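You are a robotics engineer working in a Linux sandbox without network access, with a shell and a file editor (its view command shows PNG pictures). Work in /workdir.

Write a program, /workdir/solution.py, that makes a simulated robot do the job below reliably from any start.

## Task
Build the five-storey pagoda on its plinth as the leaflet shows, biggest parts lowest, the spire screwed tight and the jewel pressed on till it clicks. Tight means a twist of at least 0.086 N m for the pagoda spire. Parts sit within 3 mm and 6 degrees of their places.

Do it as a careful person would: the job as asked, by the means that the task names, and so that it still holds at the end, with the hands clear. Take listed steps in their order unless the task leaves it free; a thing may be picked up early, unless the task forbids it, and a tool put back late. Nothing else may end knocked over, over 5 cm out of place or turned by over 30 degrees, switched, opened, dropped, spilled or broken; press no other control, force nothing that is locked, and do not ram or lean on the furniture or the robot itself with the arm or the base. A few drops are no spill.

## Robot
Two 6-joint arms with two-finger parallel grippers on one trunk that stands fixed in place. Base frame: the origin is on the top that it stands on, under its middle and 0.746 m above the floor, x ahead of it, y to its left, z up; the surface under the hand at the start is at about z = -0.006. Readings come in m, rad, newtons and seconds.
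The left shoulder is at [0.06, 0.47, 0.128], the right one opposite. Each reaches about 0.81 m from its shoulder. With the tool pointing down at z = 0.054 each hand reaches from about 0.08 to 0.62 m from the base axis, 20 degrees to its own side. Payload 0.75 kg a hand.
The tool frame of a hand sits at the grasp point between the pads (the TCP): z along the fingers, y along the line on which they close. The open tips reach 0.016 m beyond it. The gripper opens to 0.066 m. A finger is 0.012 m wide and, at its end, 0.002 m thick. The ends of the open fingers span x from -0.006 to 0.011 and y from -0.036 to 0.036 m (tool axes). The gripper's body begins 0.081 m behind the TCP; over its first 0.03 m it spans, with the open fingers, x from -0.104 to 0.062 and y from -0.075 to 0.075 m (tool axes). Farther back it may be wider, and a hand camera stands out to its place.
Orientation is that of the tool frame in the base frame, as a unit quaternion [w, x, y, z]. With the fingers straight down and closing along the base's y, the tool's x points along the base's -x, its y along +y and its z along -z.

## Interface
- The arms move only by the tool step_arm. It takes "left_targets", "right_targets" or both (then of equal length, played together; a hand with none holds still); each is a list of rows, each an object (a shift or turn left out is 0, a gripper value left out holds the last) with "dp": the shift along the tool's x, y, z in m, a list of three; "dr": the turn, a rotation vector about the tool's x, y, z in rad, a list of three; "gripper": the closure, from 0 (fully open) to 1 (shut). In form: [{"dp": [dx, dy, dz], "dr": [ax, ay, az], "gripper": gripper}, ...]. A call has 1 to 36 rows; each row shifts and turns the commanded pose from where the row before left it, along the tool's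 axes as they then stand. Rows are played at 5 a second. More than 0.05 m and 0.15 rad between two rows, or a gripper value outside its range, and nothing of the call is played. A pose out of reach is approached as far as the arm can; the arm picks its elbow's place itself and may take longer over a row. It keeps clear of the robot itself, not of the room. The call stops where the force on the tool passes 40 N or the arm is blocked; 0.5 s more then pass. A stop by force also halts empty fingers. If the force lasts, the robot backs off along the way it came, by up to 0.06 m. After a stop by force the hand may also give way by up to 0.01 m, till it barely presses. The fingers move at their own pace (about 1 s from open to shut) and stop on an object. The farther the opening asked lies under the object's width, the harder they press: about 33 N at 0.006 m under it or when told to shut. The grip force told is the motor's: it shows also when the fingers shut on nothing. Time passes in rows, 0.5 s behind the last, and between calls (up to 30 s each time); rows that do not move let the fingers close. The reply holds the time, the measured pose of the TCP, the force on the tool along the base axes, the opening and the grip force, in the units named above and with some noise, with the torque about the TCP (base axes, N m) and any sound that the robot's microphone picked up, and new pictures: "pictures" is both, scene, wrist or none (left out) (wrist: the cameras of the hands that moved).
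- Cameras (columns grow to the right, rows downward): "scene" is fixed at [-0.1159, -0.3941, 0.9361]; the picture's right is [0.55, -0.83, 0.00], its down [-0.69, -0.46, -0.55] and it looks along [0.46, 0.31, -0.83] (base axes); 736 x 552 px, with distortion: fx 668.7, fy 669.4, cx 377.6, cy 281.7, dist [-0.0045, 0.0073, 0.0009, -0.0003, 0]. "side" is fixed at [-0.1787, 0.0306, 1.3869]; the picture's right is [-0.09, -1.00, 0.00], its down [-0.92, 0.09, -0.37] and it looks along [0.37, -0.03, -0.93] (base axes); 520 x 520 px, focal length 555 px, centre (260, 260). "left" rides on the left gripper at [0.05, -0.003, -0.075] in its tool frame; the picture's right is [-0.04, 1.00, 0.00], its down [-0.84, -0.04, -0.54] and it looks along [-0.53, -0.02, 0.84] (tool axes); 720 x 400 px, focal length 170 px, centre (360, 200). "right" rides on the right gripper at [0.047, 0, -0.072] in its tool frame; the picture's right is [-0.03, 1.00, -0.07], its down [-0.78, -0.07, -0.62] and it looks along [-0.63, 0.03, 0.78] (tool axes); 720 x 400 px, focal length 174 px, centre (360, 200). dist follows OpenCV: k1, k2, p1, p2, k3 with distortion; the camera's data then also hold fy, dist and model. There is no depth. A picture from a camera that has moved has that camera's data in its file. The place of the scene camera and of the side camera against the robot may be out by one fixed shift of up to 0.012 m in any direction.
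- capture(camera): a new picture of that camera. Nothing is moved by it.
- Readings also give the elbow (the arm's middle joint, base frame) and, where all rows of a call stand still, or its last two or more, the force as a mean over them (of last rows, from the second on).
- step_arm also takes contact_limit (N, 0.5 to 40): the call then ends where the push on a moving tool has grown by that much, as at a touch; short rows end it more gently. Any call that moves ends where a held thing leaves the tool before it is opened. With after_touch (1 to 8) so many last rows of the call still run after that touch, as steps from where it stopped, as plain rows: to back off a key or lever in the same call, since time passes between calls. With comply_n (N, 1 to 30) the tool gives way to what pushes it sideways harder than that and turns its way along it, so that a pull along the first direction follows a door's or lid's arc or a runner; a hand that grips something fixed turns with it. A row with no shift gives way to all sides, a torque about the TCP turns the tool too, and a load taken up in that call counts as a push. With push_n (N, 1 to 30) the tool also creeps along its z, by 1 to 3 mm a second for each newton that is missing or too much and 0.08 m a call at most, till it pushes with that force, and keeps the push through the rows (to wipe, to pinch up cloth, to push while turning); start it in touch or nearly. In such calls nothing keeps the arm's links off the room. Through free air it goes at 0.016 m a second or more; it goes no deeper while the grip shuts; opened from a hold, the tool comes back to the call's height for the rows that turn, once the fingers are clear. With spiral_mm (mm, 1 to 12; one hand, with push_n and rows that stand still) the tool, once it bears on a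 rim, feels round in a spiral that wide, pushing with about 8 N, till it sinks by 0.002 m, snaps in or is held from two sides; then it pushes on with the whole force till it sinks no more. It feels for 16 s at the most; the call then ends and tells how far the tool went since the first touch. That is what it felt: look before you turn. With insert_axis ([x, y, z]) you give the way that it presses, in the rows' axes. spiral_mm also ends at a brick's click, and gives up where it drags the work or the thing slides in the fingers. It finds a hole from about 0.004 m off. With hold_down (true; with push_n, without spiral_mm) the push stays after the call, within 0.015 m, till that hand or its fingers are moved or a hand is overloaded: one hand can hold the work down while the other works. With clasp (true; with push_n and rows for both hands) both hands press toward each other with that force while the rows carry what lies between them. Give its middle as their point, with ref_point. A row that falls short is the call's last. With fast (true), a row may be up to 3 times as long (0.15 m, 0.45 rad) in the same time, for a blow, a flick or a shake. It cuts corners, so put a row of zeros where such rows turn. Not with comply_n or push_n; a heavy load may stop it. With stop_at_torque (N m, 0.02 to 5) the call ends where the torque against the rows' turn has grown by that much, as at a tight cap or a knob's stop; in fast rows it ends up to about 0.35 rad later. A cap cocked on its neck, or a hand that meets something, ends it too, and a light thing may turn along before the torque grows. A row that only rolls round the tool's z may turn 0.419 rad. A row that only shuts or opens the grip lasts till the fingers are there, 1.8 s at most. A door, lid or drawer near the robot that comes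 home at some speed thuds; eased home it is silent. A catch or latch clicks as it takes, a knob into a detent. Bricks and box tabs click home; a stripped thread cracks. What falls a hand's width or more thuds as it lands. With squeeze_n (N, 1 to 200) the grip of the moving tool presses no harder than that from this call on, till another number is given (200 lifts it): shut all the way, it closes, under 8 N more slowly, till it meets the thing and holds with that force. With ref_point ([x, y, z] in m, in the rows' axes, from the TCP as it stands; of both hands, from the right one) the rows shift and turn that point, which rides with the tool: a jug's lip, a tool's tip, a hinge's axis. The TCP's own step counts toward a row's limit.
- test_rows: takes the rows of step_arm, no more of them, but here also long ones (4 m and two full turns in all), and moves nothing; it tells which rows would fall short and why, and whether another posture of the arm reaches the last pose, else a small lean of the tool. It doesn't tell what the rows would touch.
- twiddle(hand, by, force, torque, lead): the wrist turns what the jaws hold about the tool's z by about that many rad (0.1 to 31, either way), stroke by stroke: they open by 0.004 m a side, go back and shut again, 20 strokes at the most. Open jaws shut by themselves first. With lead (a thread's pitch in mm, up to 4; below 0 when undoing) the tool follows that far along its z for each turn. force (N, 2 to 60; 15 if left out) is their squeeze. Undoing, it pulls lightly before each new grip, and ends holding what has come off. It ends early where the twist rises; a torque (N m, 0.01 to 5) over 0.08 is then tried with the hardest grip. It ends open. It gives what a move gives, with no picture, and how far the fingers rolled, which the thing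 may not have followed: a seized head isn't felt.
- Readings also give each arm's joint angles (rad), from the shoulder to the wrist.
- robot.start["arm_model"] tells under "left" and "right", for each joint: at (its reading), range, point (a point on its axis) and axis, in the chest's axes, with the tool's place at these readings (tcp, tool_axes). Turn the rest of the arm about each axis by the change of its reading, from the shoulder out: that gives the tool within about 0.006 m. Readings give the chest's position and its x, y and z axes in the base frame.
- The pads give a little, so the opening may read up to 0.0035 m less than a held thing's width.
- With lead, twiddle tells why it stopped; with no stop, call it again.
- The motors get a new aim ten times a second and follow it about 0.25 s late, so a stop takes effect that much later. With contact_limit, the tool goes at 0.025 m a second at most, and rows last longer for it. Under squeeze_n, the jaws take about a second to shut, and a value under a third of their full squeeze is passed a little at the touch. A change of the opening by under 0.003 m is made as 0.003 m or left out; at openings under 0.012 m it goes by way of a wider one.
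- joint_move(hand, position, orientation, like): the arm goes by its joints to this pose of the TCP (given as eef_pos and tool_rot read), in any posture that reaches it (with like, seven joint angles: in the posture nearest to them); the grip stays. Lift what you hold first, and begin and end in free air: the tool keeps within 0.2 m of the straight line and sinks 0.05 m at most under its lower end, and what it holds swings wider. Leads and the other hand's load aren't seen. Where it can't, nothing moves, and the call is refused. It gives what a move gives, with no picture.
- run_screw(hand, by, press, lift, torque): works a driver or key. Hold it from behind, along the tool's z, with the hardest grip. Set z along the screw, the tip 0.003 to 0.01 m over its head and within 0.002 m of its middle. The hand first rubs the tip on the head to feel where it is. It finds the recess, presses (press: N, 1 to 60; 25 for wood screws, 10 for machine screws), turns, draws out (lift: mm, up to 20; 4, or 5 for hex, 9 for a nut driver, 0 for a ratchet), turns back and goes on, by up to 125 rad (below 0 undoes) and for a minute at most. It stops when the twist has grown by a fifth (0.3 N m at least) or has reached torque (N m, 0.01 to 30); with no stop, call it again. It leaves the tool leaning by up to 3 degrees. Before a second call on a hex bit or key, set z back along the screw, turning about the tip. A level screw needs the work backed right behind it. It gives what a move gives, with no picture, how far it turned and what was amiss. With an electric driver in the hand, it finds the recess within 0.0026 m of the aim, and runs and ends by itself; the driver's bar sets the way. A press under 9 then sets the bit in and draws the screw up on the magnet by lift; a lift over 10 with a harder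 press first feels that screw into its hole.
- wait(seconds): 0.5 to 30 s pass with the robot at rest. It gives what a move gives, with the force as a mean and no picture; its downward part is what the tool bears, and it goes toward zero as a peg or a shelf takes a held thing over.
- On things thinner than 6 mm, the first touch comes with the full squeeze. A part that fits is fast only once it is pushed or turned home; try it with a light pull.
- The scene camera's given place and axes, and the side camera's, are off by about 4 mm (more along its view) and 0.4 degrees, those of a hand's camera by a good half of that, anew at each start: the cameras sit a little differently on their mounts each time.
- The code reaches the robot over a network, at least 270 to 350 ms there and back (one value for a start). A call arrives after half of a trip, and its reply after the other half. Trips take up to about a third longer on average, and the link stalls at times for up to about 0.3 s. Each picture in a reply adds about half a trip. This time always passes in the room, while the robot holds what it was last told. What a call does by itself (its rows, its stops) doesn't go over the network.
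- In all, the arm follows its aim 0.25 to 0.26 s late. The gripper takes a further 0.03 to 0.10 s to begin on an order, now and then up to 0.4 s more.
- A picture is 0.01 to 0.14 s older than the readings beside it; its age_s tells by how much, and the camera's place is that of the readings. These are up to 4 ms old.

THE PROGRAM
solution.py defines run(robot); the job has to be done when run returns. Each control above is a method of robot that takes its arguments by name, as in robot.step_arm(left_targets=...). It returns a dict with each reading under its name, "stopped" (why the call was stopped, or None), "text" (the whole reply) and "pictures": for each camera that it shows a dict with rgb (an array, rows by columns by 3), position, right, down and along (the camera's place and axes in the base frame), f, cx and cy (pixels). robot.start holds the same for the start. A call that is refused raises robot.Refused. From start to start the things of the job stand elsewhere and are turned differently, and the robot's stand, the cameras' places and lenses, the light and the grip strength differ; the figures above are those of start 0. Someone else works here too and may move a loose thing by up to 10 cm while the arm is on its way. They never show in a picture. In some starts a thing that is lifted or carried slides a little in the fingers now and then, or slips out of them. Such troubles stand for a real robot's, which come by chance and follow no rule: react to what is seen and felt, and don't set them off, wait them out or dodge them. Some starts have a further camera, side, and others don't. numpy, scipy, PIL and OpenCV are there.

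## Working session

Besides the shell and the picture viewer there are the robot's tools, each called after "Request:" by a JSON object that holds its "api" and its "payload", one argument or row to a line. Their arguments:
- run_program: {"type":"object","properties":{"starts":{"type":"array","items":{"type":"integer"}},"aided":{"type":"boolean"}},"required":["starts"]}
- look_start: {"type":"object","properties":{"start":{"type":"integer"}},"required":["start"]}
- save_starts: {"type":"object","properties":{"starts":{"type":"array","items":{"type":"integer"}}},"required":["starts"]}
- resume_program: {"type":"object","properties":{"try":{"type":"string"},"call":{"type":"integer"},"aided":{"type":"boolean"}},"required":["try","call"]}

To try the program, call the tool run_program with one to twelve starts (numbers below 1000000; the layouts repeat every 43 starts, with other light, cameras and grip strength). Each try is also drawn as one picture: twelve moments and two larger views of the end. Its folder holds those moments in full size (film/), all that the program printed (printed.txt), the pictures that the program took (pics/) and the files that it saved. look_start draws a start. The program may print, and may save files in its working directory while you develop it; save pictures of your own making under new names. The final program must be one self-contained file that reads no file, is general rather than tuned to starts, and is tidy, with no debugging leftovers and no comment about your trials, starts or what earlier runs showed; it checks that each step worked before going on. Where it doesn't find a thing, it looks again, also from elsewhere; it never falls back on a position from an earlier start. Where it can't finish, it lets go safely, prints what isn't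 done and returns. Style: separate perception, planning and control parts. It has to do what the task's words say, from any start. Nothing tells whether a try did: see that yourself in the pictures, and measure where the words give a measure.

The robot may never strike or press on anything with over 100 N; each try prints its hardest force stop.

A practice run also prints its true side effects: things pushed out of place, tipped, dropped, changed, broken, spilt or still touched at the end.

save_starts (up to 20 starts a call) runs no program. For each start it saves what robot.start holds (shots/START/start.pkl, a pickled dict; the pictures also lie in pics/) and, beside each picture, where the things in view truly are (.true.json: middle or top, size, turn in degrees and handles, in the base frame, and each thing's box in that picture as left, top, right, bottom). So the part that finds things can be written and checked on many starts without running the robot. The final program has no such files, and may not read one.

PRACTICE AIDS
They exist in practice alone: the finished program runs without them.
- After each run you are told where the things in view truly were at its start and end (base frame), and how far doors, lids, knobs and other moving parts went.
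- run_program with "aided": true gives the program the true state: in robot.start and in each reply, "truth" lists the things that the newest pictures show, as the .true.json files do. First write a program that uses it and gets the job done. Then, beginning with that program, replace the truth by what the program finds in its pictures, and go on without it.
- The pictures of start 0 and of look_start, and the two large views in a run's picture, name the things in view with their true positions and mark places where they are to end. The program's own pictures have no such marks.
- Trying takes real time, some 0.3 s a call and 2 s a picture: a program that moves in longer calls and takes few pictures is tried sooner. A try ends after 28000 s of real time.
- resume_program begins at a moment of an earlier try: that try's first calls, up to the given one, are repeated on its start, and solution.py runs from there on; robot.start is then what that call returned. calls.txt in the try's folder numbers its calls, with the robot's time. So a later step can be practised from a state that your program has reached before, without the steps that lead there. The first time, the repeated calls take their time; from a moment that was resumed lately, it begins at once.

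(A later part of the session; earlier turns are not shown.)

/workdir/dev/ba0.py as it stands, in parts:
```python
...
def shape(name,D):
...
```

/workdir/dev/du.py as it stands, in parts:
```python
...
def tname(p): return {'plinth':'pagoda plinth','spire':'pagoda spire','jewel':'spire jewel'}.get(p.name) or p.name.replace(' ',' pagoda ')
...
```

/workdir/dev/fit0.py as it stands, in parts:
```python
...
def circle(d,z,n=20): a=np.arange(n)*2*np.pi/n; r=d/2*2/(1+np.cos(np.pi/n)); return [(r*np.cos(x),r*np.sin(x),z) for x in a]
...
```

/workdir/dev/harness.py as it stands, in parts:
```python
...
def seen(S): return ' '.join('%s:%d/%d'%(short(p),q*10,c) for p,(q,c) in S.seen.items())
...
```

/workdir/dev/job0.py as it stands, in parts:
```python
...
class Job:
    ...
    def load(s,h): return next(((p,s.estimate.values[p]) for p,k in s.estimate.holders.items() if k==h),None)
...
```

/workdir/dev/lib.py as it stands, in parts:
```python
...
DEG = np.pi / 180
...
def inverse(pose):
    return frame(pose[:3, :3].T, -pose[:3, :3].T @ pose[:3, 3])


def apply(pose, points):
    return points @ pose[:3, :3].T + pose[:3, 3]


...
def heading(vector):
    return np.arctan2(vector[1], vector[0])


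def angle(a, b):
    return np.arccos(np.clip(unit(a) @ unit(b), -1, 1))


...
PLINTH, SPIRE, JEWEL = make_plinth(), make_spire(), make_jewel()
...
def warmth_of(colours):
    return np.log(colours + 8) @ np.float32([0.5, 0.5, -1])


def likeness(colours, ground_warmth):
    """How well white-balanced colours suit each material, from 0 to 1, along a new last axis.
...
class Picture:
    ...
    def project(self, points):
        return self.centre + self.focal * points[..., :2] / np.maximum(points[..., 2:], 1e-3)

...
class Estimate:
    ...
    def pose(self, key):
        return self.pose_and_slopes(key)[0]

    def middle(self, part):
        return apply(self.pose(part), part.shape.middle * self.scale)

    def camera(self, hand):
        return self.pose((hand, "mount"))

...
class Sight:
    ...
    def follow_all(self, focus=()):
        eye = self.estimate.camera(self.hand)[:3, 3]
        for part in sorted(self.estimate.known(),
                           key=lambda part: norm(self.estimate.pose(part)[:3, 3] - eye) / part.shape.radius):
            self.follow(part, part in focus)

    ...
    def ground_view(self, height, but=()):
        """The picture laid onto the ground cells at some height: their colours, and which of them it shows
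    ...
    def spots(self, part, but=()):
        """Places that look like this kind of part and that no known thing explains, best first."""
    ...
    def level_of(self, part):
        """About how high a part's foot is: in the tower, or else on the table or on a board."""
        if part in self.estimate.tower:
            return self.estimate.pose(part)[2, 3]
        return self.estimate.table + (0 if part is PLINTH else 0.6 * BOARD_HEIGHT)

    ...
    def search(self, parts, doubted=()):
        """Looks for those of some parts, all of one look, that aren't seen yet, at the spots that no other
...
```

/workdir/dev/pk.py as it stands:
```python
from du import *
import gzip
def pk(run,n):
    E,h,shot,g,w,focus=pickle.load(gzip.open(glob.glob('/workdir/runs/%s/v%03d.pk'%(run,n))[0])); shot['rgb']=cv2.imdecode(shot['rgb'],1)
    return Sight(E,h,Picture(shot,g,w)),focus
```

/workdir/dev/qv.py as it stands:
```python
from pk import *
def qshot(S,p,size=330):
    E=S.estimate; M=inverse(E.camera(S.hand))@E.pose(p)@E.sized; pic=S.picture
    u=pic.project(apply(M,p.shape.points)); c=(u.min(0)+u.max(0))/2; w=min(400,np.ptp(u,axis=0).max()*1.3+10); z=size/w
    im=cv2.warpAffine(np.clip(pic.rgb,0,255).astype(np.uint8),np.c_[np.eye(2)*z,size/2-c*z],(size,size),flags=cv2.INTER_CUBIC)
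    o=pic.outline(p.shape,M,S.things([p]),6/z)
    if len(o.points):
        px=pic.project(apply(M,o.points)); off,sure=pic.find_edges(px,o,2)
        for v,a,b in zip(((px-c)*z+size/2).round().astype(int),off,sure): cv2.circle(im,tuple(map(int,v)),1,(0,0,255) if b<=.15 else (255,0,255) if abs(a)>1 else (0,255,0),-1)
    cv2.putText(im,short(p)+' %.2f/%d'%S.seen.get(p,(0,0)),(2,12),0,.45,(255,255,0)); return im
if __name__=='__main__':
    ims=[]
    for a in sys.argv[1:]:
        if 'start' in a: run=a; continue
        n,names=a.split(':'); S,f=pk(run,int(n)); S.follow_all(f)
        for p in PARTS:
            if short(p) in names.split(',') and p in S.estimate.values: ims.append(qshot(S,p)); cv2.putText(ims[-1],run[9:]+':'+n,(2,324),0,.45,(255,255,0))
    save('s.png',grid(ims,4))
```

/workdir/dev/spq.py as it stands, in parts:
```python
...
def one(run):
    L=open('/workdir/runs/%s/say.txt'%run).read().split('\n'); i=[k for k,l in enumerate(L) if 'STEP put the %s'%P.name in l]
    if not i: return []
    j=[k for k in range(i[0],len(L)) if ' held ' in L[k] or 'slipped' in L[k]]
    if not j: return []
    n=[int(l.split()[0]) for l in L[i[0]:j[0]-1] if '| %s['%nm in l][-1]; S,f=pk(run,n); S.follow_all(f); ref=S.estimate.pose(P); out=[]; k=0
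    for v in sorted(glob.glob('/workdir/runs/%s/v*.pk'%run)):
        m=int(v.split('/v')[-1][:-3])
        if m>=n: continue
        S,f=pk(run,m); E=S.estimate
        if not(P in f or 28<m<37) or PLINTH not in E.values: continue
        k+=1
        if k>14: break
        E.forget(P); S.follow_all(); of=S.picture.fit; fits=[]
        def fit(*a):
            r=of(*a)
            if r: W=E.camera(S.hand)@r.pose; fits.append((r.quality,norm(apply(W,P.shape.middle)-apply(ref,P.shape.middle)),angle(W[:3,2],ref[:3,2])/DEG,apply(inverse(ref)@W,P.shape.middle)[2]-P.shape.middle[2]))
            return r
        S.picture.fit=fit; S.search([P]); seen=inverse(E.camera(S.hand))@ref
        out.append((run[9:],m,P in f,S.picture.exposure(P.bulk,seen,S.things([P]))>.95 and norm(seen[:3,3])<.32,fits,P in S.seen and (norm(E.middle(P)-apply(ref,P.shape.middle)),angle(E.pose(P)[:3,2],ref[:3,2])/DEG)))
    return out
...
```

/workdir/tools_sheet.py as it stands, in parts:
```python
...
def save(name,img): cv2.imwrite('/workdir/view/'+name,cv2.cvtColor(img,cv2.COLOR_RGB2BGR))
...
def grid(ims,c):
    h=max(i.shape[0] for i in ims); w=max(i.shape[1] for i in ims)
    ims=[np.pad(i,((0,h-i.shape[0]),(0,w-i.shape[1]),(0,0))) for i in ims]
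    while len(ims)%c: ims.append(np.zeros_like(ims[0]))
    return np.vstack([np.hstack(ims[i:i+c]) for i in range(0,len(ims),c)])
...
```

```bash
cd /workdir && cat src/50_control.py
```

```text
# ======================================================================================================
# Control
# ======================================================================================================

class Setback(Exception):
    """A step did not work out."""


def leeway(side_mm, up_mm, tilt_deg, yaw_deg):
    return np.array([side_mm * MM, side_mm * MM, up_mm * MM, tilt_deg * DEG, tilt_deg * DEG, yaw_deg * DEG])


def timing(length, pace):
    """How far along a way each row gets, speeding up to `pace` metres a row and slowing down again."""
    for count in itertools.count(2):
        steps = np.minimum(pace, 0.003 + 0.007 * np.minimum(np.arange(count), np.arange(count)[::-1]))
        if steps.sum() >= length:
            return np.cumsum(steps) * length / steps.sum()


class Arm:
    """Drives one arm. Rows move a commanded pose, which each joint follows only across a band of slack."""

    HALF_SLACK = np.array([3.2, 10, 4.5, 1.5, 2, 2]) * 1e-3
    FRICTION = np.array([0.07, 0.4, 0.38, 0.04, 0.06, 0.04])  # N m, as it shows in the force readings
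    STIFFNESS = np.array([85, 300, 230, 85, 200, 20])  # N m a radian
    ROW_LIMITS = 0.049, 0.149
    SHIFT_SCATTER, TURN_SCATTER = 0.3 * MM, 3e-3  # of where a call lands; the second only if its rows turn

    def __init__(self, robot, estimate, hand):
        self.robot, self.estimate, self.hand = robot, estimate, hand
        self.link = estimate.links[hand]
        self.command = self.link.forward(self.joints)
        self.slack = self.HALF_SLACK.copy()
        self.slack_cov = np.array([np.diag([0.01, 0.25 * half]) ** 2 for half in self.slack])  # middle, half width
        self.random = np.random.default_rng(0)
        self.lift, self.sounds = 0.0, ""

    @property
    def joints(self):
        return self.estimate.joints[self.hand]

    @property
    def tool(self):
        return self.estimate.tool(self.hand)

    @property
    def gap(self):
        return self.estimate.gaps[self.hand]

    @property
    def bearing(self):
        """How hard something pushes the tool up, beyond what the joints' friction can account for."""
        pose, slopes = self.link.jacobian(self.joints)
        return self.lift - np.abs(np.linalg.solve(slopes, np.r_[pose[2, :3], 0, 0, 0])) @ self.FRICTION

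    def ask(self, control, rows, **options):
        try:
            return control(**{f"{self.hand}_targets": rows}, **options)
        except self.robot.Refused as refusal:
            raise Setback(f"a call was refused ({refusal})") from refusal

    def call(self, rows, **options):
        reply = self.ask(self.robot.step_arm, rows, **options)
        self.estimate.read(reply)
        self.lift = reply[f"{self.hand}_ft_force"][2]
        self.sounds += reply.get("heard") or ""
        reply["cut short"] = bool(reply["stopped"]) or "out of reach" in reply["text"]
        if reply["cut short"]:
            self.anchor()
        load = self.estimate.held_by(self.hand)
        if load and self.gap < 0.8 * load.hold_width - 2 * MM:
            self.estimate.release(load, spread(20, 30))
            raise Setback(f"the {load.name} slipped out of the fingers")
        return reply

    def anchor(self):
        """After a call that was cut short, the command stands about where the arm does."""
        self.command = self.link.forward(self.joints)
        self.slack_cov[:, 0, 0] = 0.01 ** 2

    def lead(self):
        """How far the command is ahead of each joint, and the joints' answer to a twist of the tool."""
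        pose, slopes = self.link.jacobian(self.joints)
        answer = np.linalg.inv(slopes)
        return answer @ untwist(inverse(pose) @ self.command), answer

    def play(self, poses, free=True, **options):
        """Commands a list of poses, one for each row. A move through free air teaches the slack."""
        before, rows = self.joints, []
        for pose in poses:
            count = int(max(norm(untwist(inverse(self.command) @ pose).reshape(2, 3), axis=1) / self.ROW_LIMITS)) + 1
            for left in range(count, 0, -1):
                step = (untwist(inverse(self.command) @ pose) / left).round(4)
                self.command = self.command @ twist(step)
                rows.append({"dp": step[:3].tolist(), "dr": step[3:].tolist()})
        for first in range(0, len(rows), 36):
            reply = self.call(rows[first:first + 36], **options)
            if reply["cut short"]:
                return reply
        if free and self.bearing < 2.5:
            self.learn(self.joints - before, free, any(any(row["dr"]) for row in rows))
        return reply

    def learn(self, moved, ways, turned):
        """A joint that was dragged has come to rest at the trailing edge of its band."""
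        lead, answer = self.lead()
        if ways is True:
            ways = np.where(np.abs(moved) > 0.0012, np.sign(moved), np.sign(lead) * (np.abs(lead) > self.slack))
        scatter = (answer ** 2 @ np.repeat([self.SHIFT_SCATTER, self.TURN_SCATTER * turned], 3) ** 2) + 0.0005 ** 2
        self.slack_cov += np.diag([0.004, 0.001]) ** 2 * min(1, moved @ moved + 0.01)
        middles = np.zeros(6)
        for i in np.flatnonzero(ways):
            slope = np.array([-1, ways[i]])
            gain = self.slack_cov[i] @ slope / (slope @ self.slack_cov[i] @ slope + scatter[i])
            middles[i], growth = gain * (lead[i] - ways[i] * self.slack[i])
            self.slack[i] = np.clip(self.slack[i] + growth, 0.3 * self.HALF_SLACK[i], 2 * self.HALF_SLACK[i])
            self.slack_cov[i] -= np.outer(gain, slope @ self.slack_cov[i])
        self.command = self.command @ twist(np.linalg.solve(answer, middles))

    def follow(self, path, pace, free=True, **options):
        """Goes through a list of joint angles at about `pace` metres a row, easing in and out."""
        before = self.joints
        path = np.array([before, *path])
        marks = np.r_[0, np.cumsum(norm(np.diff(path, axis=0) * JOINT_LEVERS, axis=1) + 1e-9)]
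        targets = np.array([np.interp(timing(marks[-1], pace), marks, column) for column in path.T]).T
        changes = np.diff(np.vstack([before, targets]), axis=0)
        ways = np.sign(changes) * (np.ptp(path, axis=0) > 0.0015)
        return self.play([self.link.forward(aim) for aim in targets + ways * self.slack],
                         free and tuple(ways[-1]), **options)

    def glide(self, goal, pace, **options):
        """Takes the tool along a straight line, as far as the arm reaches."""
        start, path = self.tool, [self.joints]
        count = int(norm(untwist(inverse(start) @ goal) * TWIST_LEVERS) / 0.01) + 1
        for share in np.arange(1, count + 1) / count:
            joints = self.estimate.joints_for(self.hand, between(start, goal, share))
            if joints is None or not self.link.allows(joints, 0.02) or np.abs(joints - path[-1]).max() > 1:
                break
            path.append(joints)
        return self.follow(path, pace, **options)

    def miss(self, goal, carried):
        """How far a frame that rides on the tool is from where the goal would put it, along the base axes."""
        now = self.tool @ carried
        return adjoint(frame(now[:3, :3])) @ untwist(inverse(now) @ goal @ carried)

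    def nudge(self, goal, carried, allowed, free=True):
        """One small shift without a turn: the one that the slack model expects to land nearest to the goal."""
        lead, answer = self.lead()
        miss = self.miss(goal, carried) / allowed
        slopes = (adjoint(frame((self.tool @ carried)[:3, :3]) @ inverse(carried)) @ np.linalg.inv(answer)
                  / allowed[:, None])
        chance = self.random.normal(size=(12, 15))
        chance = np.vstack([chance, -chance])
        bands = np.einsum("jab,njb->nja", np.linalg.cholesky(self.slack_cov), chance[:, 3:].reshape(-1, 6, 2))
        slack, best = np.abs(self.slack + bands[..., 1]), np.zeros((1, 3))
        lead = np.clip(lead + bands[..., 0], -slack, slack) + chance[:, :3] * self.SHIFT_SCATTER @ answer[:, :3].T
        for width in 0.008, 0.003, 0.001, 0.0004:
            steps = (best + width * self.random.normal(size=(1000 // len(best), *best.shape))).reshape(-1, 3)
            leads = lead + (steps @ answer[:, :3].T)[:, None]
            left = miss - (leads - np.clip(leads, -slack, slack)) @ slopes.T
            best = steps[np.argsort((left ** 2).mean((1, 2)) + 200 * (steps ** 2).sum(1))[:10]]
        return self.play([self.command @ shift(best[0] * share) for share in (0.6, 1)], free)

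    def settle(self, goal, allowed, carried=np.eye(4), tries=5):
        """Corrects until a frame that rides on the tool is within `allowed` (a twist in base axes), or is borne."""
        for _ in range(tries):
            miss = self.miss(goal, carried) / allowed
            if max(norm(miss[:3]), norm(miss[3:])) < 1 or self.bearing > 2.5:
                return
            if norm(miss[3:]) < 1:
                self.nudge(goal, carried, allowed)
            else:
                self.glide(goal, 0.005)

    def lower(self, goal, carried, lowest, step):
        """Goes straight down over a goal, step by step, till something bears the tool or it is at the height
        `lowest`. Gives the height over the goal that is left."""
        height = -self.miss(goal, carried)[2]
        for _ in range(int((height - lowest) / step) + 8):
            if height < lowest:
                break
            aim = shift(Z * max(lowest - 0.0015, height - step)) @ goal
            reply = self.nudge(aim, carried, leeway(0.5, 0.8, 1.2, 1.2), free=False)
            before, height = height, -self.miss(goal, carried)[2]
            if reply["cut short"] or self.bearing > (1.8 if before - height < 0.7 * MM else 6):
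                break
        else:
            self.anchor()  # near its own body the robot cuts small steps short without a word
        return height

    def press(self, goal, carried, more):
        """Presses down harder by `more` newtons, and stays over the goal while the joints give."""
        slopes = adjoint(frame((self.tool @ carried)[:3, :3]) @ inverse(carried)) @ self.link.jacobian(self.joints)[1]
        change = (0.8 * np.linalg.solve(slopes, self.miss(goal, carried) * [1, 1, 0, 1, 1, 1])
                  - more * slopes[2] / self.STIFFNESS)
        aim = self.link.solve(self.command)
        return self.play([self.link.forward(aim + change * share) for share in (0.5, 1)], free=False)

    def permits(self, goal):
        """Asks the robot whether it would let the tool go to a pose, with the fingers as they are."""
        target = self.estimate.joints_for(self.hand, goal)
        if target is None:
            return False
        poses = [self.command, *map(self.link.forward, np.linspace(self.joints, target, 4)[1:])]
        steps = [untwist(inverse(before) @ after).tolist() for before, after in zip(poses, poses[1:])]
        reply = self.ask(self.robot.test_rows, [{"dp": step[:3], "dr": step[3:]} for step in steps])
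        return "fall short" not in reply["text"]

    def open_to(self, gap):
        return self.call([{"gripper": float(np.clip(1 - gap / FULL_GAP, 0, 1))}])


class Body:
    """Both arms with their cameras. One arm works at a time while the other waits out of its way."""

    def __init__(self, robot):
        self.estimate = Estimate(robot.start)
        self.arms = {hand: Arm(robot, self.estimate, hand) for hand in HANDS}
        self.pictures = {hand: Picture(robot.start["pictures"][hand]) for hand in HANDS}
        self.gains, self.table_warmths, self.working = {}, dict.fromkeys(HANDS, 0.5), None
        for hand, picture in self.pictures.items():
            colours = Sight(self.estimate, hand, picture).colours_of(FINGER)
            self.gains[hand] = FINGER_COLOUR / colours[colours.sum(1) <= np.percentile(colours.sum(1), 60)].mean(0)

    def look(self, hand, focus=()):
        """Takes a picture and follows the known parts in it. Those in `focus` may have moved."""
        shot = self.arms[hand].call([{}], pictures="wrist")["pictures"][hand]
        self.estimate.let_slide(hand)
        sight = Sight(self.estimate, hand, Picture(shot, self.gains[hand], self.table_warmths[hand]))
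        sight.follow_all(focus)
        return sight

    def permits(self, hand, tool, gap, spare):
        """Whether the robot lets a hand come to a pose near the arm's own foot, with some way to spare."""
        arm = self.arms[hand]
        inward = (arm.link.foot - tool[:3, 3]) * [1, 1, 0]
        if norm(inward) > 0.27:
            return True
        if abs(arm.gap - gap) > 0.004:
            arm.open_to(gap)
        return arm.permits(shift(spare * (unit(inward) - 0.75 * Z)) @ tool)

    def travel(self, hand, joints):
        if joints is None:
            raise Setback(f"the {hand} arm can't reach there")
        if self.working == other_hand(hand):
            self.park(self.working)
        self.working = hand
        path = Surroundings(self.estimate, hand).route(joints)
        if path is None:
            raise Setback(f"the {hand} arm has no clear way")
        if self.arms[hand].follow(path, 0.022 if self.estimate.held_by(hand) else 0.032)["stopped"]:
            raise Setback(f"the {hand} arm was stopped on its way")

    def bring(self, hand, tool):
        self.travel(hand, self.estimate.joints_for(hand, tool))

    def park(self, hand):
        link = self.estimate.links[hand]
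        self.travel(hand, link.solve(frame(pointing(0), link.shoulder + [0.24, 0, 0.14])))
        self.working = None

    def view(self, hand, target, distance, aside=0.0, tilt=10 * DEG, focus=()):
        """Looks at a target from some distance, turned by `aside` from the way out from the shoulder."""
        around = Surroundings(self.estimate, hand, HANDS)
        self.travel(hand, around.viewpoint(np.array(target), distance, around.outward(target) + aside, tilt,
                                           lowest=min(0.11, 0.45 * distance)))
        if self.arms[hand].gap < 0.05 and not self.estimate.held_by(hand):
            self.arms[hand].open_to(FULL_GAP)
        return self.look(hand, focus)
```

```bash
cd /workdir && cp -r src dev/src_040 && cp dev/lib.py dev/lib_old.py && cat > dev/murk.py <<'E'
from pk import *
import re
run=sys.argv[1]; lo,hi=int(sys.argv[2]),int(sys.argv[3])
ims=[]
for f in sorted(glob.glob('/workdir/runs/%s/v*.pk'%run),key=lambda f:int(re.findall(r'v(\d+)\.pk',f)[0])):
    n=int(re.findall(r'v(\d+)\.pk',f)[0])
    if not lo<=n<=hi: continue
    S,focus=pk(run,n); E=S.estimate
    if JEWEL not in focus: continue
    had=JEWEL in E.values
    S.follow_all(focus); a=S.seen.get(JEWEL)
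    if not a: S.search([JEWEL])
    b=S.seen.get(JEWEL)
    print(n,'had' if had else 'new','follow' if a else 'search' if b else '-',b and np.round(b,2),b and ((E.middle(JEWEL)-[0,0,E.table])*1000).round(1),b and round(heading(E.pose(JEWEL)[:,2])/DEG),b and round(angle(E.pose(JEWEL)[:3,2],Z)/DEG),flush=True)
    if b:
        from qv import qshot
        ims.append(qshot(S,JEWEL,200)); cv2.putText(ims[-1],str(n),(2,194),0,.45,(255,255,0))
save('s.png',grid(ims,7))
E
cd dev && time python3 murk.py 046_start349 462 1060
```

```text
465 new - None None None None
469 new - None None None None
471 new - None None None None
475 new - None None None None
479 new - None None None None
484 new - None None None None
487 new - None None None None
489 new - None None None None
494 new - None None None None
496 new - None None None None
498 new - None None None None
502 new - None None None None
504 new - None None None None
508 new - None None None None
510 new - None None None None
514 new - None None None None
516 new - None None None None
518 new - None None None None
522 new - None None None None
526 new - None None None None
528 new - None None None None
530 new - None None None None
535 new - None None None None
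540 new - None None None None
545 new - None None None None
555 new search [0.75 0.05] [ 108.2 -357.3    8.7] 149 102
558 had - None None None None
560 had follow [0.76 0.05] [ 108.4 -357.9    5.9] -35 90
602 had follow [0.71 2.13] [ 107.9 -357.3    6.4] -34 93
604 had follow [0.73 0.31] [ 107.9 -357.2    6.4] -34 94
621 new search [0.89 0.01] [ 104.8 -355.    11. ] 167 95
623 had search [0.74 0.  ] [ 103.2 -359.3    6.4] -30 94
646 had - None None None None
656 new - None None None None
660 new - None None None None
662 new - None None None None
666 new - None None None None
668 new - None None None None
673 new - None None None None
678 new - None None None None
680 new - None None None None
684 new - None None None None
686 new - None None None None
690 new - None None None None
692 new - None None None None
694 new - None None None None
699 new - None None None None
701 new - None None None None
706 new - None None None None
712 new - None None None None
715 new - None None None None
721 new - None None None None
723 new - None None None None
725 new - None None None None
729 new - None None None None
731 new - None None None None
735 new - None None None None
737 new - None None None None
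739 new - None None None None
744 new - None None None None
746 new - None None None None
752 new - None None None None
754 new - None None None None
756 new - None None None None
760 new - None None None None
762 new - None None None None
768 new - None None None None
771 new - None None None None
775 new - None None None None
779 new - None None None None
783 new - None None None None
785 new - None None None None
789 new - None None None None
791 new - None None None None
795 new - None None None None
797 new - None None None None
803 new - None None None None
805 new - None None None None
809 new - None None None None
811 new - None None None None
813 new - None None None None
817 new - None None None None
819 new - None None None None
830 new search [0.73 0.07] [ 104.7 -355.2   11.9] 140 103
832 had - None None None None
834 had - None None None None
859 had - None None None None
868 new - None None None None
872 new - None None None None
874 new search [0.75 0.01] [ 102.7 -357.8    3.2] -29 95
876 had - None None None None
878 had - None None None None
896 had - None None None None
906 new - None None None None
910 new - None None None None
912 new search [0.76 0.01] [ 102.5 -358.     3.1] -31 95
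914 had - None None None None
916 had - None None None None
936 had - None None None None
946 new search [0.74 0.02] [ 107.6 -355.7   14.1] 148 102
948 had - None None None None
950 had - None None None None
975 had - None None None None
985 new - None None None None
989 new - None None None None
991 new - None None None None
993 new search [0.83 0.  ] [ 103.2 -360.3   11.9] -37 91
995 had follow [0.67 2.55] [ 102.9 -359.3    3.7] -37 92
1025 had - None None None None
1034 new - None None None None
1038 new search [0.73 0.01] [ 102.8 -359.6    5.4] -5 85
1040 had follow [0.72 0.1 ] [ 102.9 -359.6    3.9] -5 83
1057 had - None None None None
real	1m45.214s
user	1m42.893s
sys	0m0.357s
```

View /workdir/view/s.png

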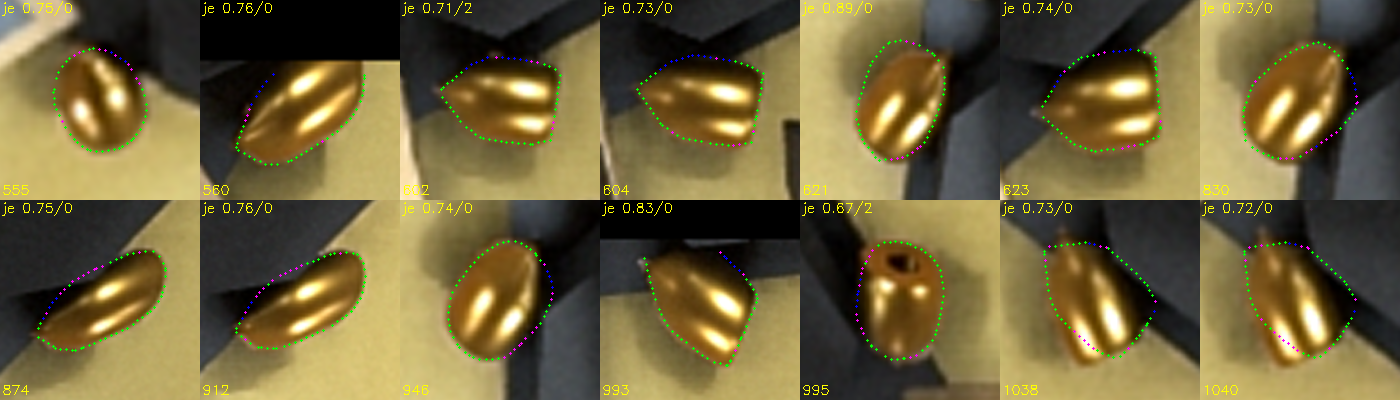

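```bash
cd /workdir && sed -n '283,370p' runs/046_start349/say.txt | cut -c1-120 | grep -v "search | not" | head -50; cat dev/show.py dev/jw.py; grep -h -A12 '"spire jewel"' shots/349/pics/*scene.true.json | head -30
```

```text
462 STEP put the jewel on 0 t 1131.0
465 look r  |  UNSEEN
467 look r ro0:7/1 ro1:8/0 pl:9/14 |
469 look r  |  UNSEEN
471 look r  |  UNSEEN
473 look r  |
475 look r  |  UNSEEN
477 look r ro0:9/0 ro2:8/0 pl:10/6 ro3:8/1 |
479 look r pl:10/0 |  UNSEEN
481 look r  |
484 look l  |  UNSEEN
487 look r ro0:9/0 pl:8/2 |  UNSEEN
489 look r ro0:7/9 ro1:10/0 pl:8/6 |  UNSEEN
491 look r ro3:9/1 ro2:9/0 ro1:9/0 ro4:10/1 ro0:9/1 pl:9/2 |
494 look r ro0:6/2 pl:8/4 st0:8/0 |  UNSEEN
496 look r ro0:7/1 ro1:7/3 pl:9/5 st0:8/0 |  UNSEEN
498 look r ro1:7/2 |  UNSEEN
500 look r  |
502 look r  |  UNSEEN
504 look r  |  UNSEEN
506 look r  |
508 look r  |  UNSEEN
510 look r  |  UNSEEN
512 look r pl:10/1 sp:8/0 |
514 look r  |  UNSEEN
516 look r  |  UNSEEN
518 look r  |  UNSEEN
520 look r ro3:9/2 ro2:10/0 ro4:8/0 ro1:9/0 ro0:8/0 pl:10/0 sp:9/0 |
522 look r  |  UNSEEN
524 look r  |
526 look r  |  UNSEEN
528 look r  |  UNSEEN
530 look r  |  UNSEEN
533 look r  |
535 look r  |  UNSEEN
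538 look l ro1:8/1 pl:9/0 |
540 look l  |  UNSEEN
542 look l ro2:9/0 ro1:8/0 ro0:9/0 pl:9/2 |
545 look l ro0:9/4 st0:8/0 sp:8/1 |  UNSEEN
549 look r ro0:8/2 pl:10/3 ro3:9/0 |
552 look r  |
555 look r pl:8/29 |  UNSEEN
555 search je[1.2 2.7 6.1] 102/90 | not
558 look r  | je[1.2 2.7 6.1] 102/90 UNSEEN
560 look r je:7/0 | je[1.4 2.1 3.5] 90/90
560 search je[1.4 2.1 3.5] 90/90 | not
562 permits False
from pk import *
ims=[]
for a in sys.argv[1:]:
    if 'start' in a: run=a; continue
    n=int(a); S,f=pk(run,n); S.follow_all(f); im=draw(S.picture,S.things(),1); cv2.putText(im,run[9:]+':'+str(n),(4,14),0,.5,(255,255,0)); ims.append(im[:300])
save('s.png',grid(ims,2))
from qv import *
import re
ims=[]
for d in sys.argv[1:]:
  for run in sorted(glob.glob('/workdir/runs/'+d)):
    run=os.path.basename(run); L=open('/workdir/runs/%s/say.txt'%run).read().split('\n'); k=0
    for i,l in enumerate(L):
        if ' look ' in l and '| je[' in l:
            n=int(l.split()[0]); E=pickle.load(gzip.open('/workdir/runs/%s/v%03d.pk'%(run,n)))[0]
            if JEWEL not in E.holders: k=0; continue
            k+=1
            if k>3: continue
            S,f=pk(run,n); E=S.estimate; a=apply(E.values[JEWEL],Z*.007); S.follow_all(f); b=apply(E.values[JEWEL],Z*.007); T=E.tool(S.hand)
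            if k==1: print(run[4:],n,'grip',(a*1e3).round(1),end=' ')
            print(((b-a)*1e3).round(1),end=' ')
            if k==3:
                res=[x.split('[')[1].split()[:3] for x in L[i:i+4] if ' lower' in x][:1]
                print('yaw %.0f tilt %.0f'%(wrap(heading(T[:,1])-np.pi/2)/DEG,np.arcsin(-T[2,0])/DEG),res); ims.append(qshot(S,JEWEL,260)); cv2.putText(ims[-1],run[9:]+':%d'%n,(2,254),0,.45,(255,255,0))
save('s.png',grid(ims,5))
{"time_s": 0.0, "things": [{"name": "pagoda plinth", "centre": [0.281, -0.029, 0.013], "size": [0.125, 0.125, 0.03], "yaw": -118.0, "tilt": 0, "foot_top_z": [-0.002, 0.028], "box": [306, 265, 408, 345]}, {"name": "biggest pagoda storey", "centre": [0.166, -0.261, 0.034], "size": [0.056, 0.056, 0.057], "yaw": 46.0, "tilt": 0, "foot_top_z": [0.006, 0.063], "box": [427, 385, 480, 438]}, {"name": "biggest pagoda roof", "centre": [0.481, 0.274, 0.016], "size": [0.123, 0.123, 0.019], "yaw": -156.0, "tilt": 0, "foot_top_z": [0.006, 0.026], "box": [244, 160, 318, 203]}, {"name": "big pagoda storey", "centre": [0.395, -0.319, 0.03], "size": [0.05, 0.05, 0.049], "yaw": -153.0, "tilt": 0, "foot_top_z": [0.006, 0.055], "box": [529, 300, 566, 339]}, {"name": "big pagoda roof", "centre": [0.278, 0.167, 0.016], "size": [0.114, 0.114, 0.019], "yaw": -14.0, "tilt": 0, "foot_top_z": [0.006, 0.026], "box": [217, 228, 307, 293]}, {"name": "medium pagoda storey", "centre": [0.149, -0.177, 0.023], "size": [0.044, 0.044, 0.049], "yaw": 81.0, "tilt": 0, "foot_top_z": [-0.002, 0.047], "box": [373, 376, 416, 421]}, {"name": "medium pagoda roof", "centre": [0.401, 0.111, 0.016], "size": [0.104, 0.104, 0.019], "yaw": -106.0, "tilt": 0, "foot_top_z": [0.006, 0.026], "box": [287, 205, 367, 259]}, {"name": "small pagoda storey", "centre": [0.22, -0.342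, 0.03], "size": [0.039, 0.039, 0.049], "yaw": 89.0, "tilt": 0, "foot_top_z": [0.006, 0.055], "box": [502, 389, 539, 430]}, {"name": "small pagoda roof", "centre": [0.245, 0.322, 0.014], "size": [0.094, 0.094, 0.019], "yaw": -88.0, "tilt": 6, "foot_top_z": [-0.002, 0.03], "box": [147, 216, 220, 267]}, {"name": "smallest pagoda storey", "centre": [0.299, -0.309, 0.032], "size": [0.033, 0.033, 0.052], "yaw": -94.0, "tilt": 0, "foot_top_z": [0.006, 0.058], "box": [504, 343, 535, 377]}, {"name": "smallest pagoda roof", "centre": [0.251, -0.197, 0.016], "size": [0.085, 0.085, 0.019], "yaw": -101.0, "tilt": 0, "foot_top_z": [0.006, 0.025], "box": [399, 324, 477, 388]}, {"name": "pagoda spire", "centre": [0.426, -0.411, 0.007], "size": [0.021, 0.021, 0.071], "yaw": 169.0, "tilt": 94, "foot_top_z": [-0.01, 0.023], "box": [584, 318, 628, 349]}, {"name": "spire jewel", "centre": [0.107, -0.36, 0.005], "size": [0.013, 0.013, 0.019], "yaw": -126.0, "tilt": 90, "foot_top_z": [-0.004, 0.013], "box": [491, 479, 507, 492]}, {"name": "storey board", "centre": [0.284, -0.274, 0.006], "size": [0.279, 0.26, 0.015], "yaw": -107.0, "tilt": 0, "foot_top_z": [-0.002, 0.014], "box": [369, 273, 619, 482]}, {"name": "roof board", "centre": [0.368, 0.217, 0.002], "size": [0.297, 0.261, 0.008], "yaw": -109.0, "tilt": 0, "foot_top_z": [-0.002, 0.006], "box": [171, 162, 374, 305]}, {"name": "pagoda leaflet", "centre": [0.595, -0.106, 0.131], "size": [0.42, 0.193, 0.265], "yaw": -103.0, "tilt": 0, "foot_top_z": [-0.002, 0.264], "box": [364, 41, 601, 297]}]}
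```

```bash
cd /workdir/dev && cat > spt.py <<'E'
from pk import *
import json
ims=[]
for a in sys.argv[1:]:
    if 'start' in a: run=a; continue
    n=int(a); S,f=pk(run,n); S.follow_all(f); E=S.estimate; pic=S.picture
    im=np.clip(pic.rgb,0,255).astype(np.uint8).copy(); back=inverse(E.camera(S.hand))
    sp=S.spots(JEWEL)
    for i,s in enumerate(sp):
        u=pic.project(apply(back,s)).round().astype(int); cv2.circle(im,tuple(map(int,u)),9,(255,0,0),1); cv2.putText(im,str(i),(int(u[0])+9,int(u[1])),0,.45,(255,0,0))
    print(n,pic.table_warmth,np.round(np.array(sp)[:,:2]*1000).tolist() if sp else None)
    cv2.putText(im,run[9:]+':'+str(n),(4,14),0,.5,(255,255,0)); ims.append(im[:300])
save('s.png',grid(ims,2))
E
python3 spt.py 046_start349 467 473 477 481 491 500; grep -n "scale\|leaflet" ../runs/046_start349/say.txt | cut -c1-900
```

```text
467 0.48959779739379883 [[488.0, -358.0], [484.0, -376.0], [540.0, -396.0], [546.0, -366.0], [496.0, -320.0], [526.0, -426.0], [454.0, -304.0], [472.0, -426.0]]
473 0.48959779739379883 [[600.0, -358.0], [488.0, -370.0], [548.0, -374.0], [544.0, -392.0], [530.0, -428.0], [460.0, -304.0], [580.0, -414.0], [552.0, -534.0]]
477 0.48959779739379883 [[456.0, -306.0], [478.0, -376.0], [484.0, -354.0], [436.0, -368.0], [466.0, -434.0], [492.0, -318.0], [418.0, -292.0], [420.0, -436.0]]
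481 0.48959779739379883 [[356.0, 60.0], [448.0, -168.0], [464.0, -108.0], [470.0, -86.0], [412.0, -156.0], [426.0, -74.0], [402.0, -132.0]]
491 0.48959779739379883 [[256.0, -116.0], [224.0, -106.0], [302.0, -130.0], [318.0, -134.0], [390.0, -154.0], [450.0, -298.0], [420.0, -74.0], [456.0, -110.0]]
500 0.48959779739379883 [[544.0, -388.0], [552.0, -542.0], [528.0, -430.0], [580.0, -432.0], [538.0, -582.0], [530.0, -604.0], [476.0, -418.0], [484.0, -388.0]]
42:35 scale 1.038 {'left': array([1.04, 1.1 , 1.17]), 'right': array([1.57, 1.55, 1.76])} {'left': np.float64(0.5706782341003418), 'right': np.float64(0.48959779739379883)} pl[3.2 1.4 3.6] 0/0; st0[2.7 2.  2.8] 1/0; ro0[4.5 0.6 4.2] 1/0; st1[2.8 0.5 1.4] 1/0; ro1[4.6 2.1 3. ] 0/0; st2[2.4 1.2 5.2] 2/0; ro2[4.7 0.6 2.8] 0/0; st3[1.9 1.4 3.4] 0/0; ro3[4.9 2.8 3.2] 6/6; st4[2.3 0.6 1.4] 1/0; ro4[2.  1.  2.7] 0/0; sp[ 1.8 -0.5  1. ] 92/94; je[314.1  79.7   6. ] 88/90;
43:35 leaflet [ 0.61 -0.1   0.  ] -104.0 {'name': 'pagoda leaflet', 'centre': [0.595, -0.106, 0.131], 'size': [0.42, 0.193, 0.265], 'yaw': -103.0, 'tilt': 0, 'foot_top_z': [-0.002, 0.264]}
```

View /workdir/view/s.png

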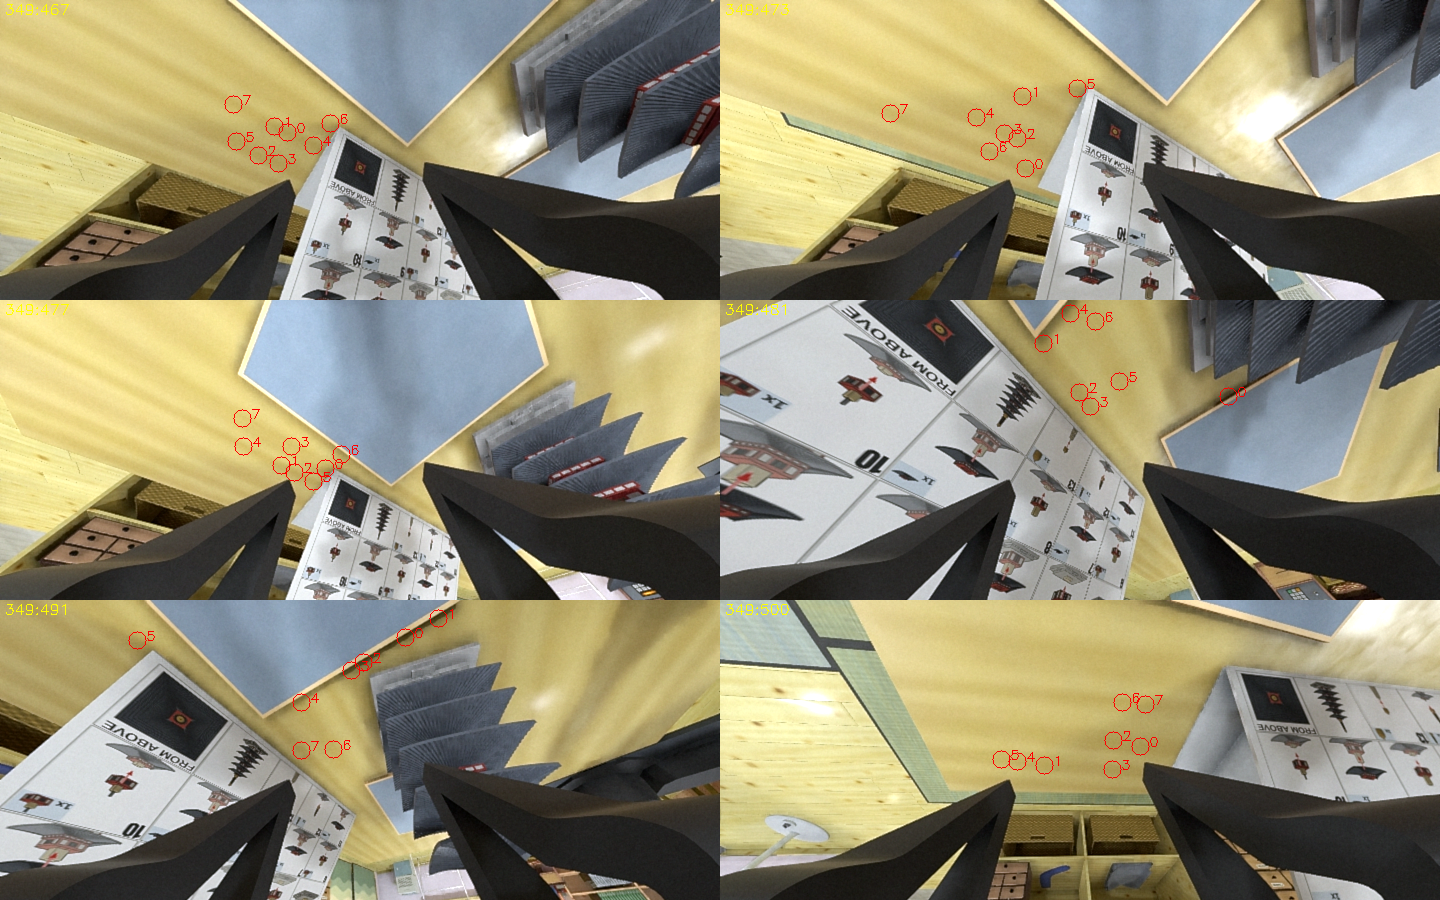

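```bash
cd /workdir/dev && cat > spev.py <<'E'
from pk import *
import re
from scipy.ndimage import median_filter
def num(f): return int(re.findall(r'[vc](\d+)\.[pc]k',f)[0])
def truths(run):
    out=[]
    for f in sorted(glob.glob('/workdir/runs/%s/c*.ck'%run),key=num):
        try: out.append((num(f),pickle.load(gzip.open(f))[0].T))
        except Exception as e: pass
    return out
if __name__=='__main__':
  data=[]
  for d in sys.argv[1:]:
    for run in sorted(glob.glob('/workdir/runs/'+d)):
        run=os.path.basename(run); TT=truths(run)
        if not TT: continue
        T=TT[0][1]
        for f in sorted(glob.glob('/workdir/runs/%s/v*.pk'%run),key=num):
            n=num(f)
            if n>TT[1][0]: break
            S,focus=pk(run,n); E=S.estimate
            if PLINTH not in E.values or S.picture.table_warmth==0.5 or E.camera(S.hand)[2,3]<.24: continue
            S.follow_all(focus)
            # all parts known as at the survey's end
            for p in (SPIRE,JEWEL):
                if tname(p) not in T: continue
                h=S.level_of(p)+.005; col,free=S.ground_view(h,[p])
                for q in PARTS:
                    if q is not p and q not in E.values and tname(q) in T: free&=norm(GROUND-T[tname(q)]['centre'][:2],axis=2)>q.shape.radius+.03
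                data.append((run,n,p.name,col.clip(0,255).astype(np.uint8)*free[...,None],free,S.picture.table_warmth,np.array(T[tname(p)]['centre'][:2])))
        pickle.dump(data,gzip.open('/workdir/view/sp_%s.gz'%run,'wb',1)); data=[]
E
(python3 spev.py '046*' '037*' > /tmp/a.txt 2>&1 &) ; time python3 spev.py '038*' '039*'; sleep 20; cat /tmp/a.txt; ls ../view/sp_* | wc -l
```

```text
46
real	1m20.040s
user	1m10.122s
sys	0m5.404s
```

```bash
cd /workdir/dev && cat > spev2.py <<'E'
from pk import *
res={}
for f in sorted(glob.glob('/workdir/view/sp_*.gz')):
  for run,n,name,col,free,tw,c in pickle.load(gzip.open(f)):
    if not free.any(): continue
    ii,jj=np.nonzero(free); sl=slice(max(0,ii.min()-10),ii.max()+10),slice(max(0,jj.min()-10),jj.max()+10)
    col,free,G=col[sl].astype(np.float32),free[sl],GROUND[sl]
    blur=.0045 if name=='jewel' else .014; d=norm(G-c,axis=2); vis=free[d<.008].all() and (d<.008).sum()>40
    w=warmth_of(col)
    for var in ('old',3,4,6):
        if var=='old': g=tw
        else:
            s=var*blur/GROUND_CELL
            g=cv2.GaussianBlur(np.maximum(w,tw)*free,(0,0),s)/(cv2.GaussianBlur(free*1.,(0,0),s)+1e-6)
        r=gaussian_filter(likeness(col,g)[...,BRASS]*free,blur/GROUND_CELL)
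        pk_=(r==maximum_filter(r,13))&(r>.12)
        tr=r[d<(.012 if name=='jewel' else .035)].max() if vis else np.nan
        fl=r[pk_&(d>(.025 if name=='jewel' else .05))]
        res.setdefault((name,var),[]).append((tr,len(fl),(fl>tr).sum(),fl.max(initial=0),int(run[9:]),n))
for k,v in res.items():
    v=np.array(v); t=v[~np.isnan(v[:,0])]
    print(k,len(v),'true n',len(t),np.percentile(t[:,0],[0,2,10,50]),'outranked',(t[:,2]>0).mean().round(2),(t[:,2]>2).mean().round(2),'| false/view %.2f'%np.minimum(v[:,1],3).mean(),'max',np.percentile(v[:,3],[50,75,90,99]),'worst',t[np.argsort(t[:,0])[:3]][:,4:].astype(int).tolist())
E
time python3 spev2.py
```

```text
('spire', 'old') 435 true n 90 [0.19 0.24 0.28 0.36] outranked 0.09 0.01 | false/view 1.63 max [0.14 0.21 0.33 0.57] worst [[59, 34], [391, 32], [315, 34]]
('spire', 3) 435 true n 90 [0.18 0.22 0.26 0.34] outranked 0.0 0.0 | false/view 0.37 max [0.   0.   0.16 0.3 ] worst [[59, 34], [391, 32], [315, 34]]
('spire', 4) 435 true n 90 [0.19 0.22 0.26 0.35] outranked 0.01 0.0 | false/view 0.46 max [0.   0.   0.18 0.33] worst [[59, 34], [391, 32], [315, 34]]
('spire', 6) 435 true n 90 [0.19 0.23 0.27 0.35] outranked 0.01 0.0 | false/view 0.59 max [0.   0.13 0.2  0.36] worst [[59, 34], [315, 34], [391, 32]]
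('jewel', 'old') 435 true n 78 [0.28 0.45 0.51 0.69] outranked 0.06 0.01 | false/view 2.80 max [0.26 0.38 0.6  0.89] worst [[99, 31], [98, 33], [143, 30]]
('jewel', 3) 435 true n 78 [0.27 0.33 0.47 0.61] outranked 0.01 0.0 | false/view 1.25 max [0.13 0.17 0.22 0.49] worst [[99, 31], [143, 30], [315, 30]]
('jewel', 4) 435 true n 78 [0.27 0.37 0.48 0.64] outranked 0.01 0.0 | false/view 1.58 max [0.14 0.19 0.26 0.56] worst [[99, 31], [143, 30], [315, 30]]
('jewel', 6) 435 true n 78 [0.27 0.39 0.49 0.66] outranked 0.03 0.0 | false/view 1.80 max [0.16 0.22 0.31 0.63] worst [[99, 31], [143, 30], [74, 97]]
real	0m58.030s
user	0m56.839s
sys	0m0.245s
```

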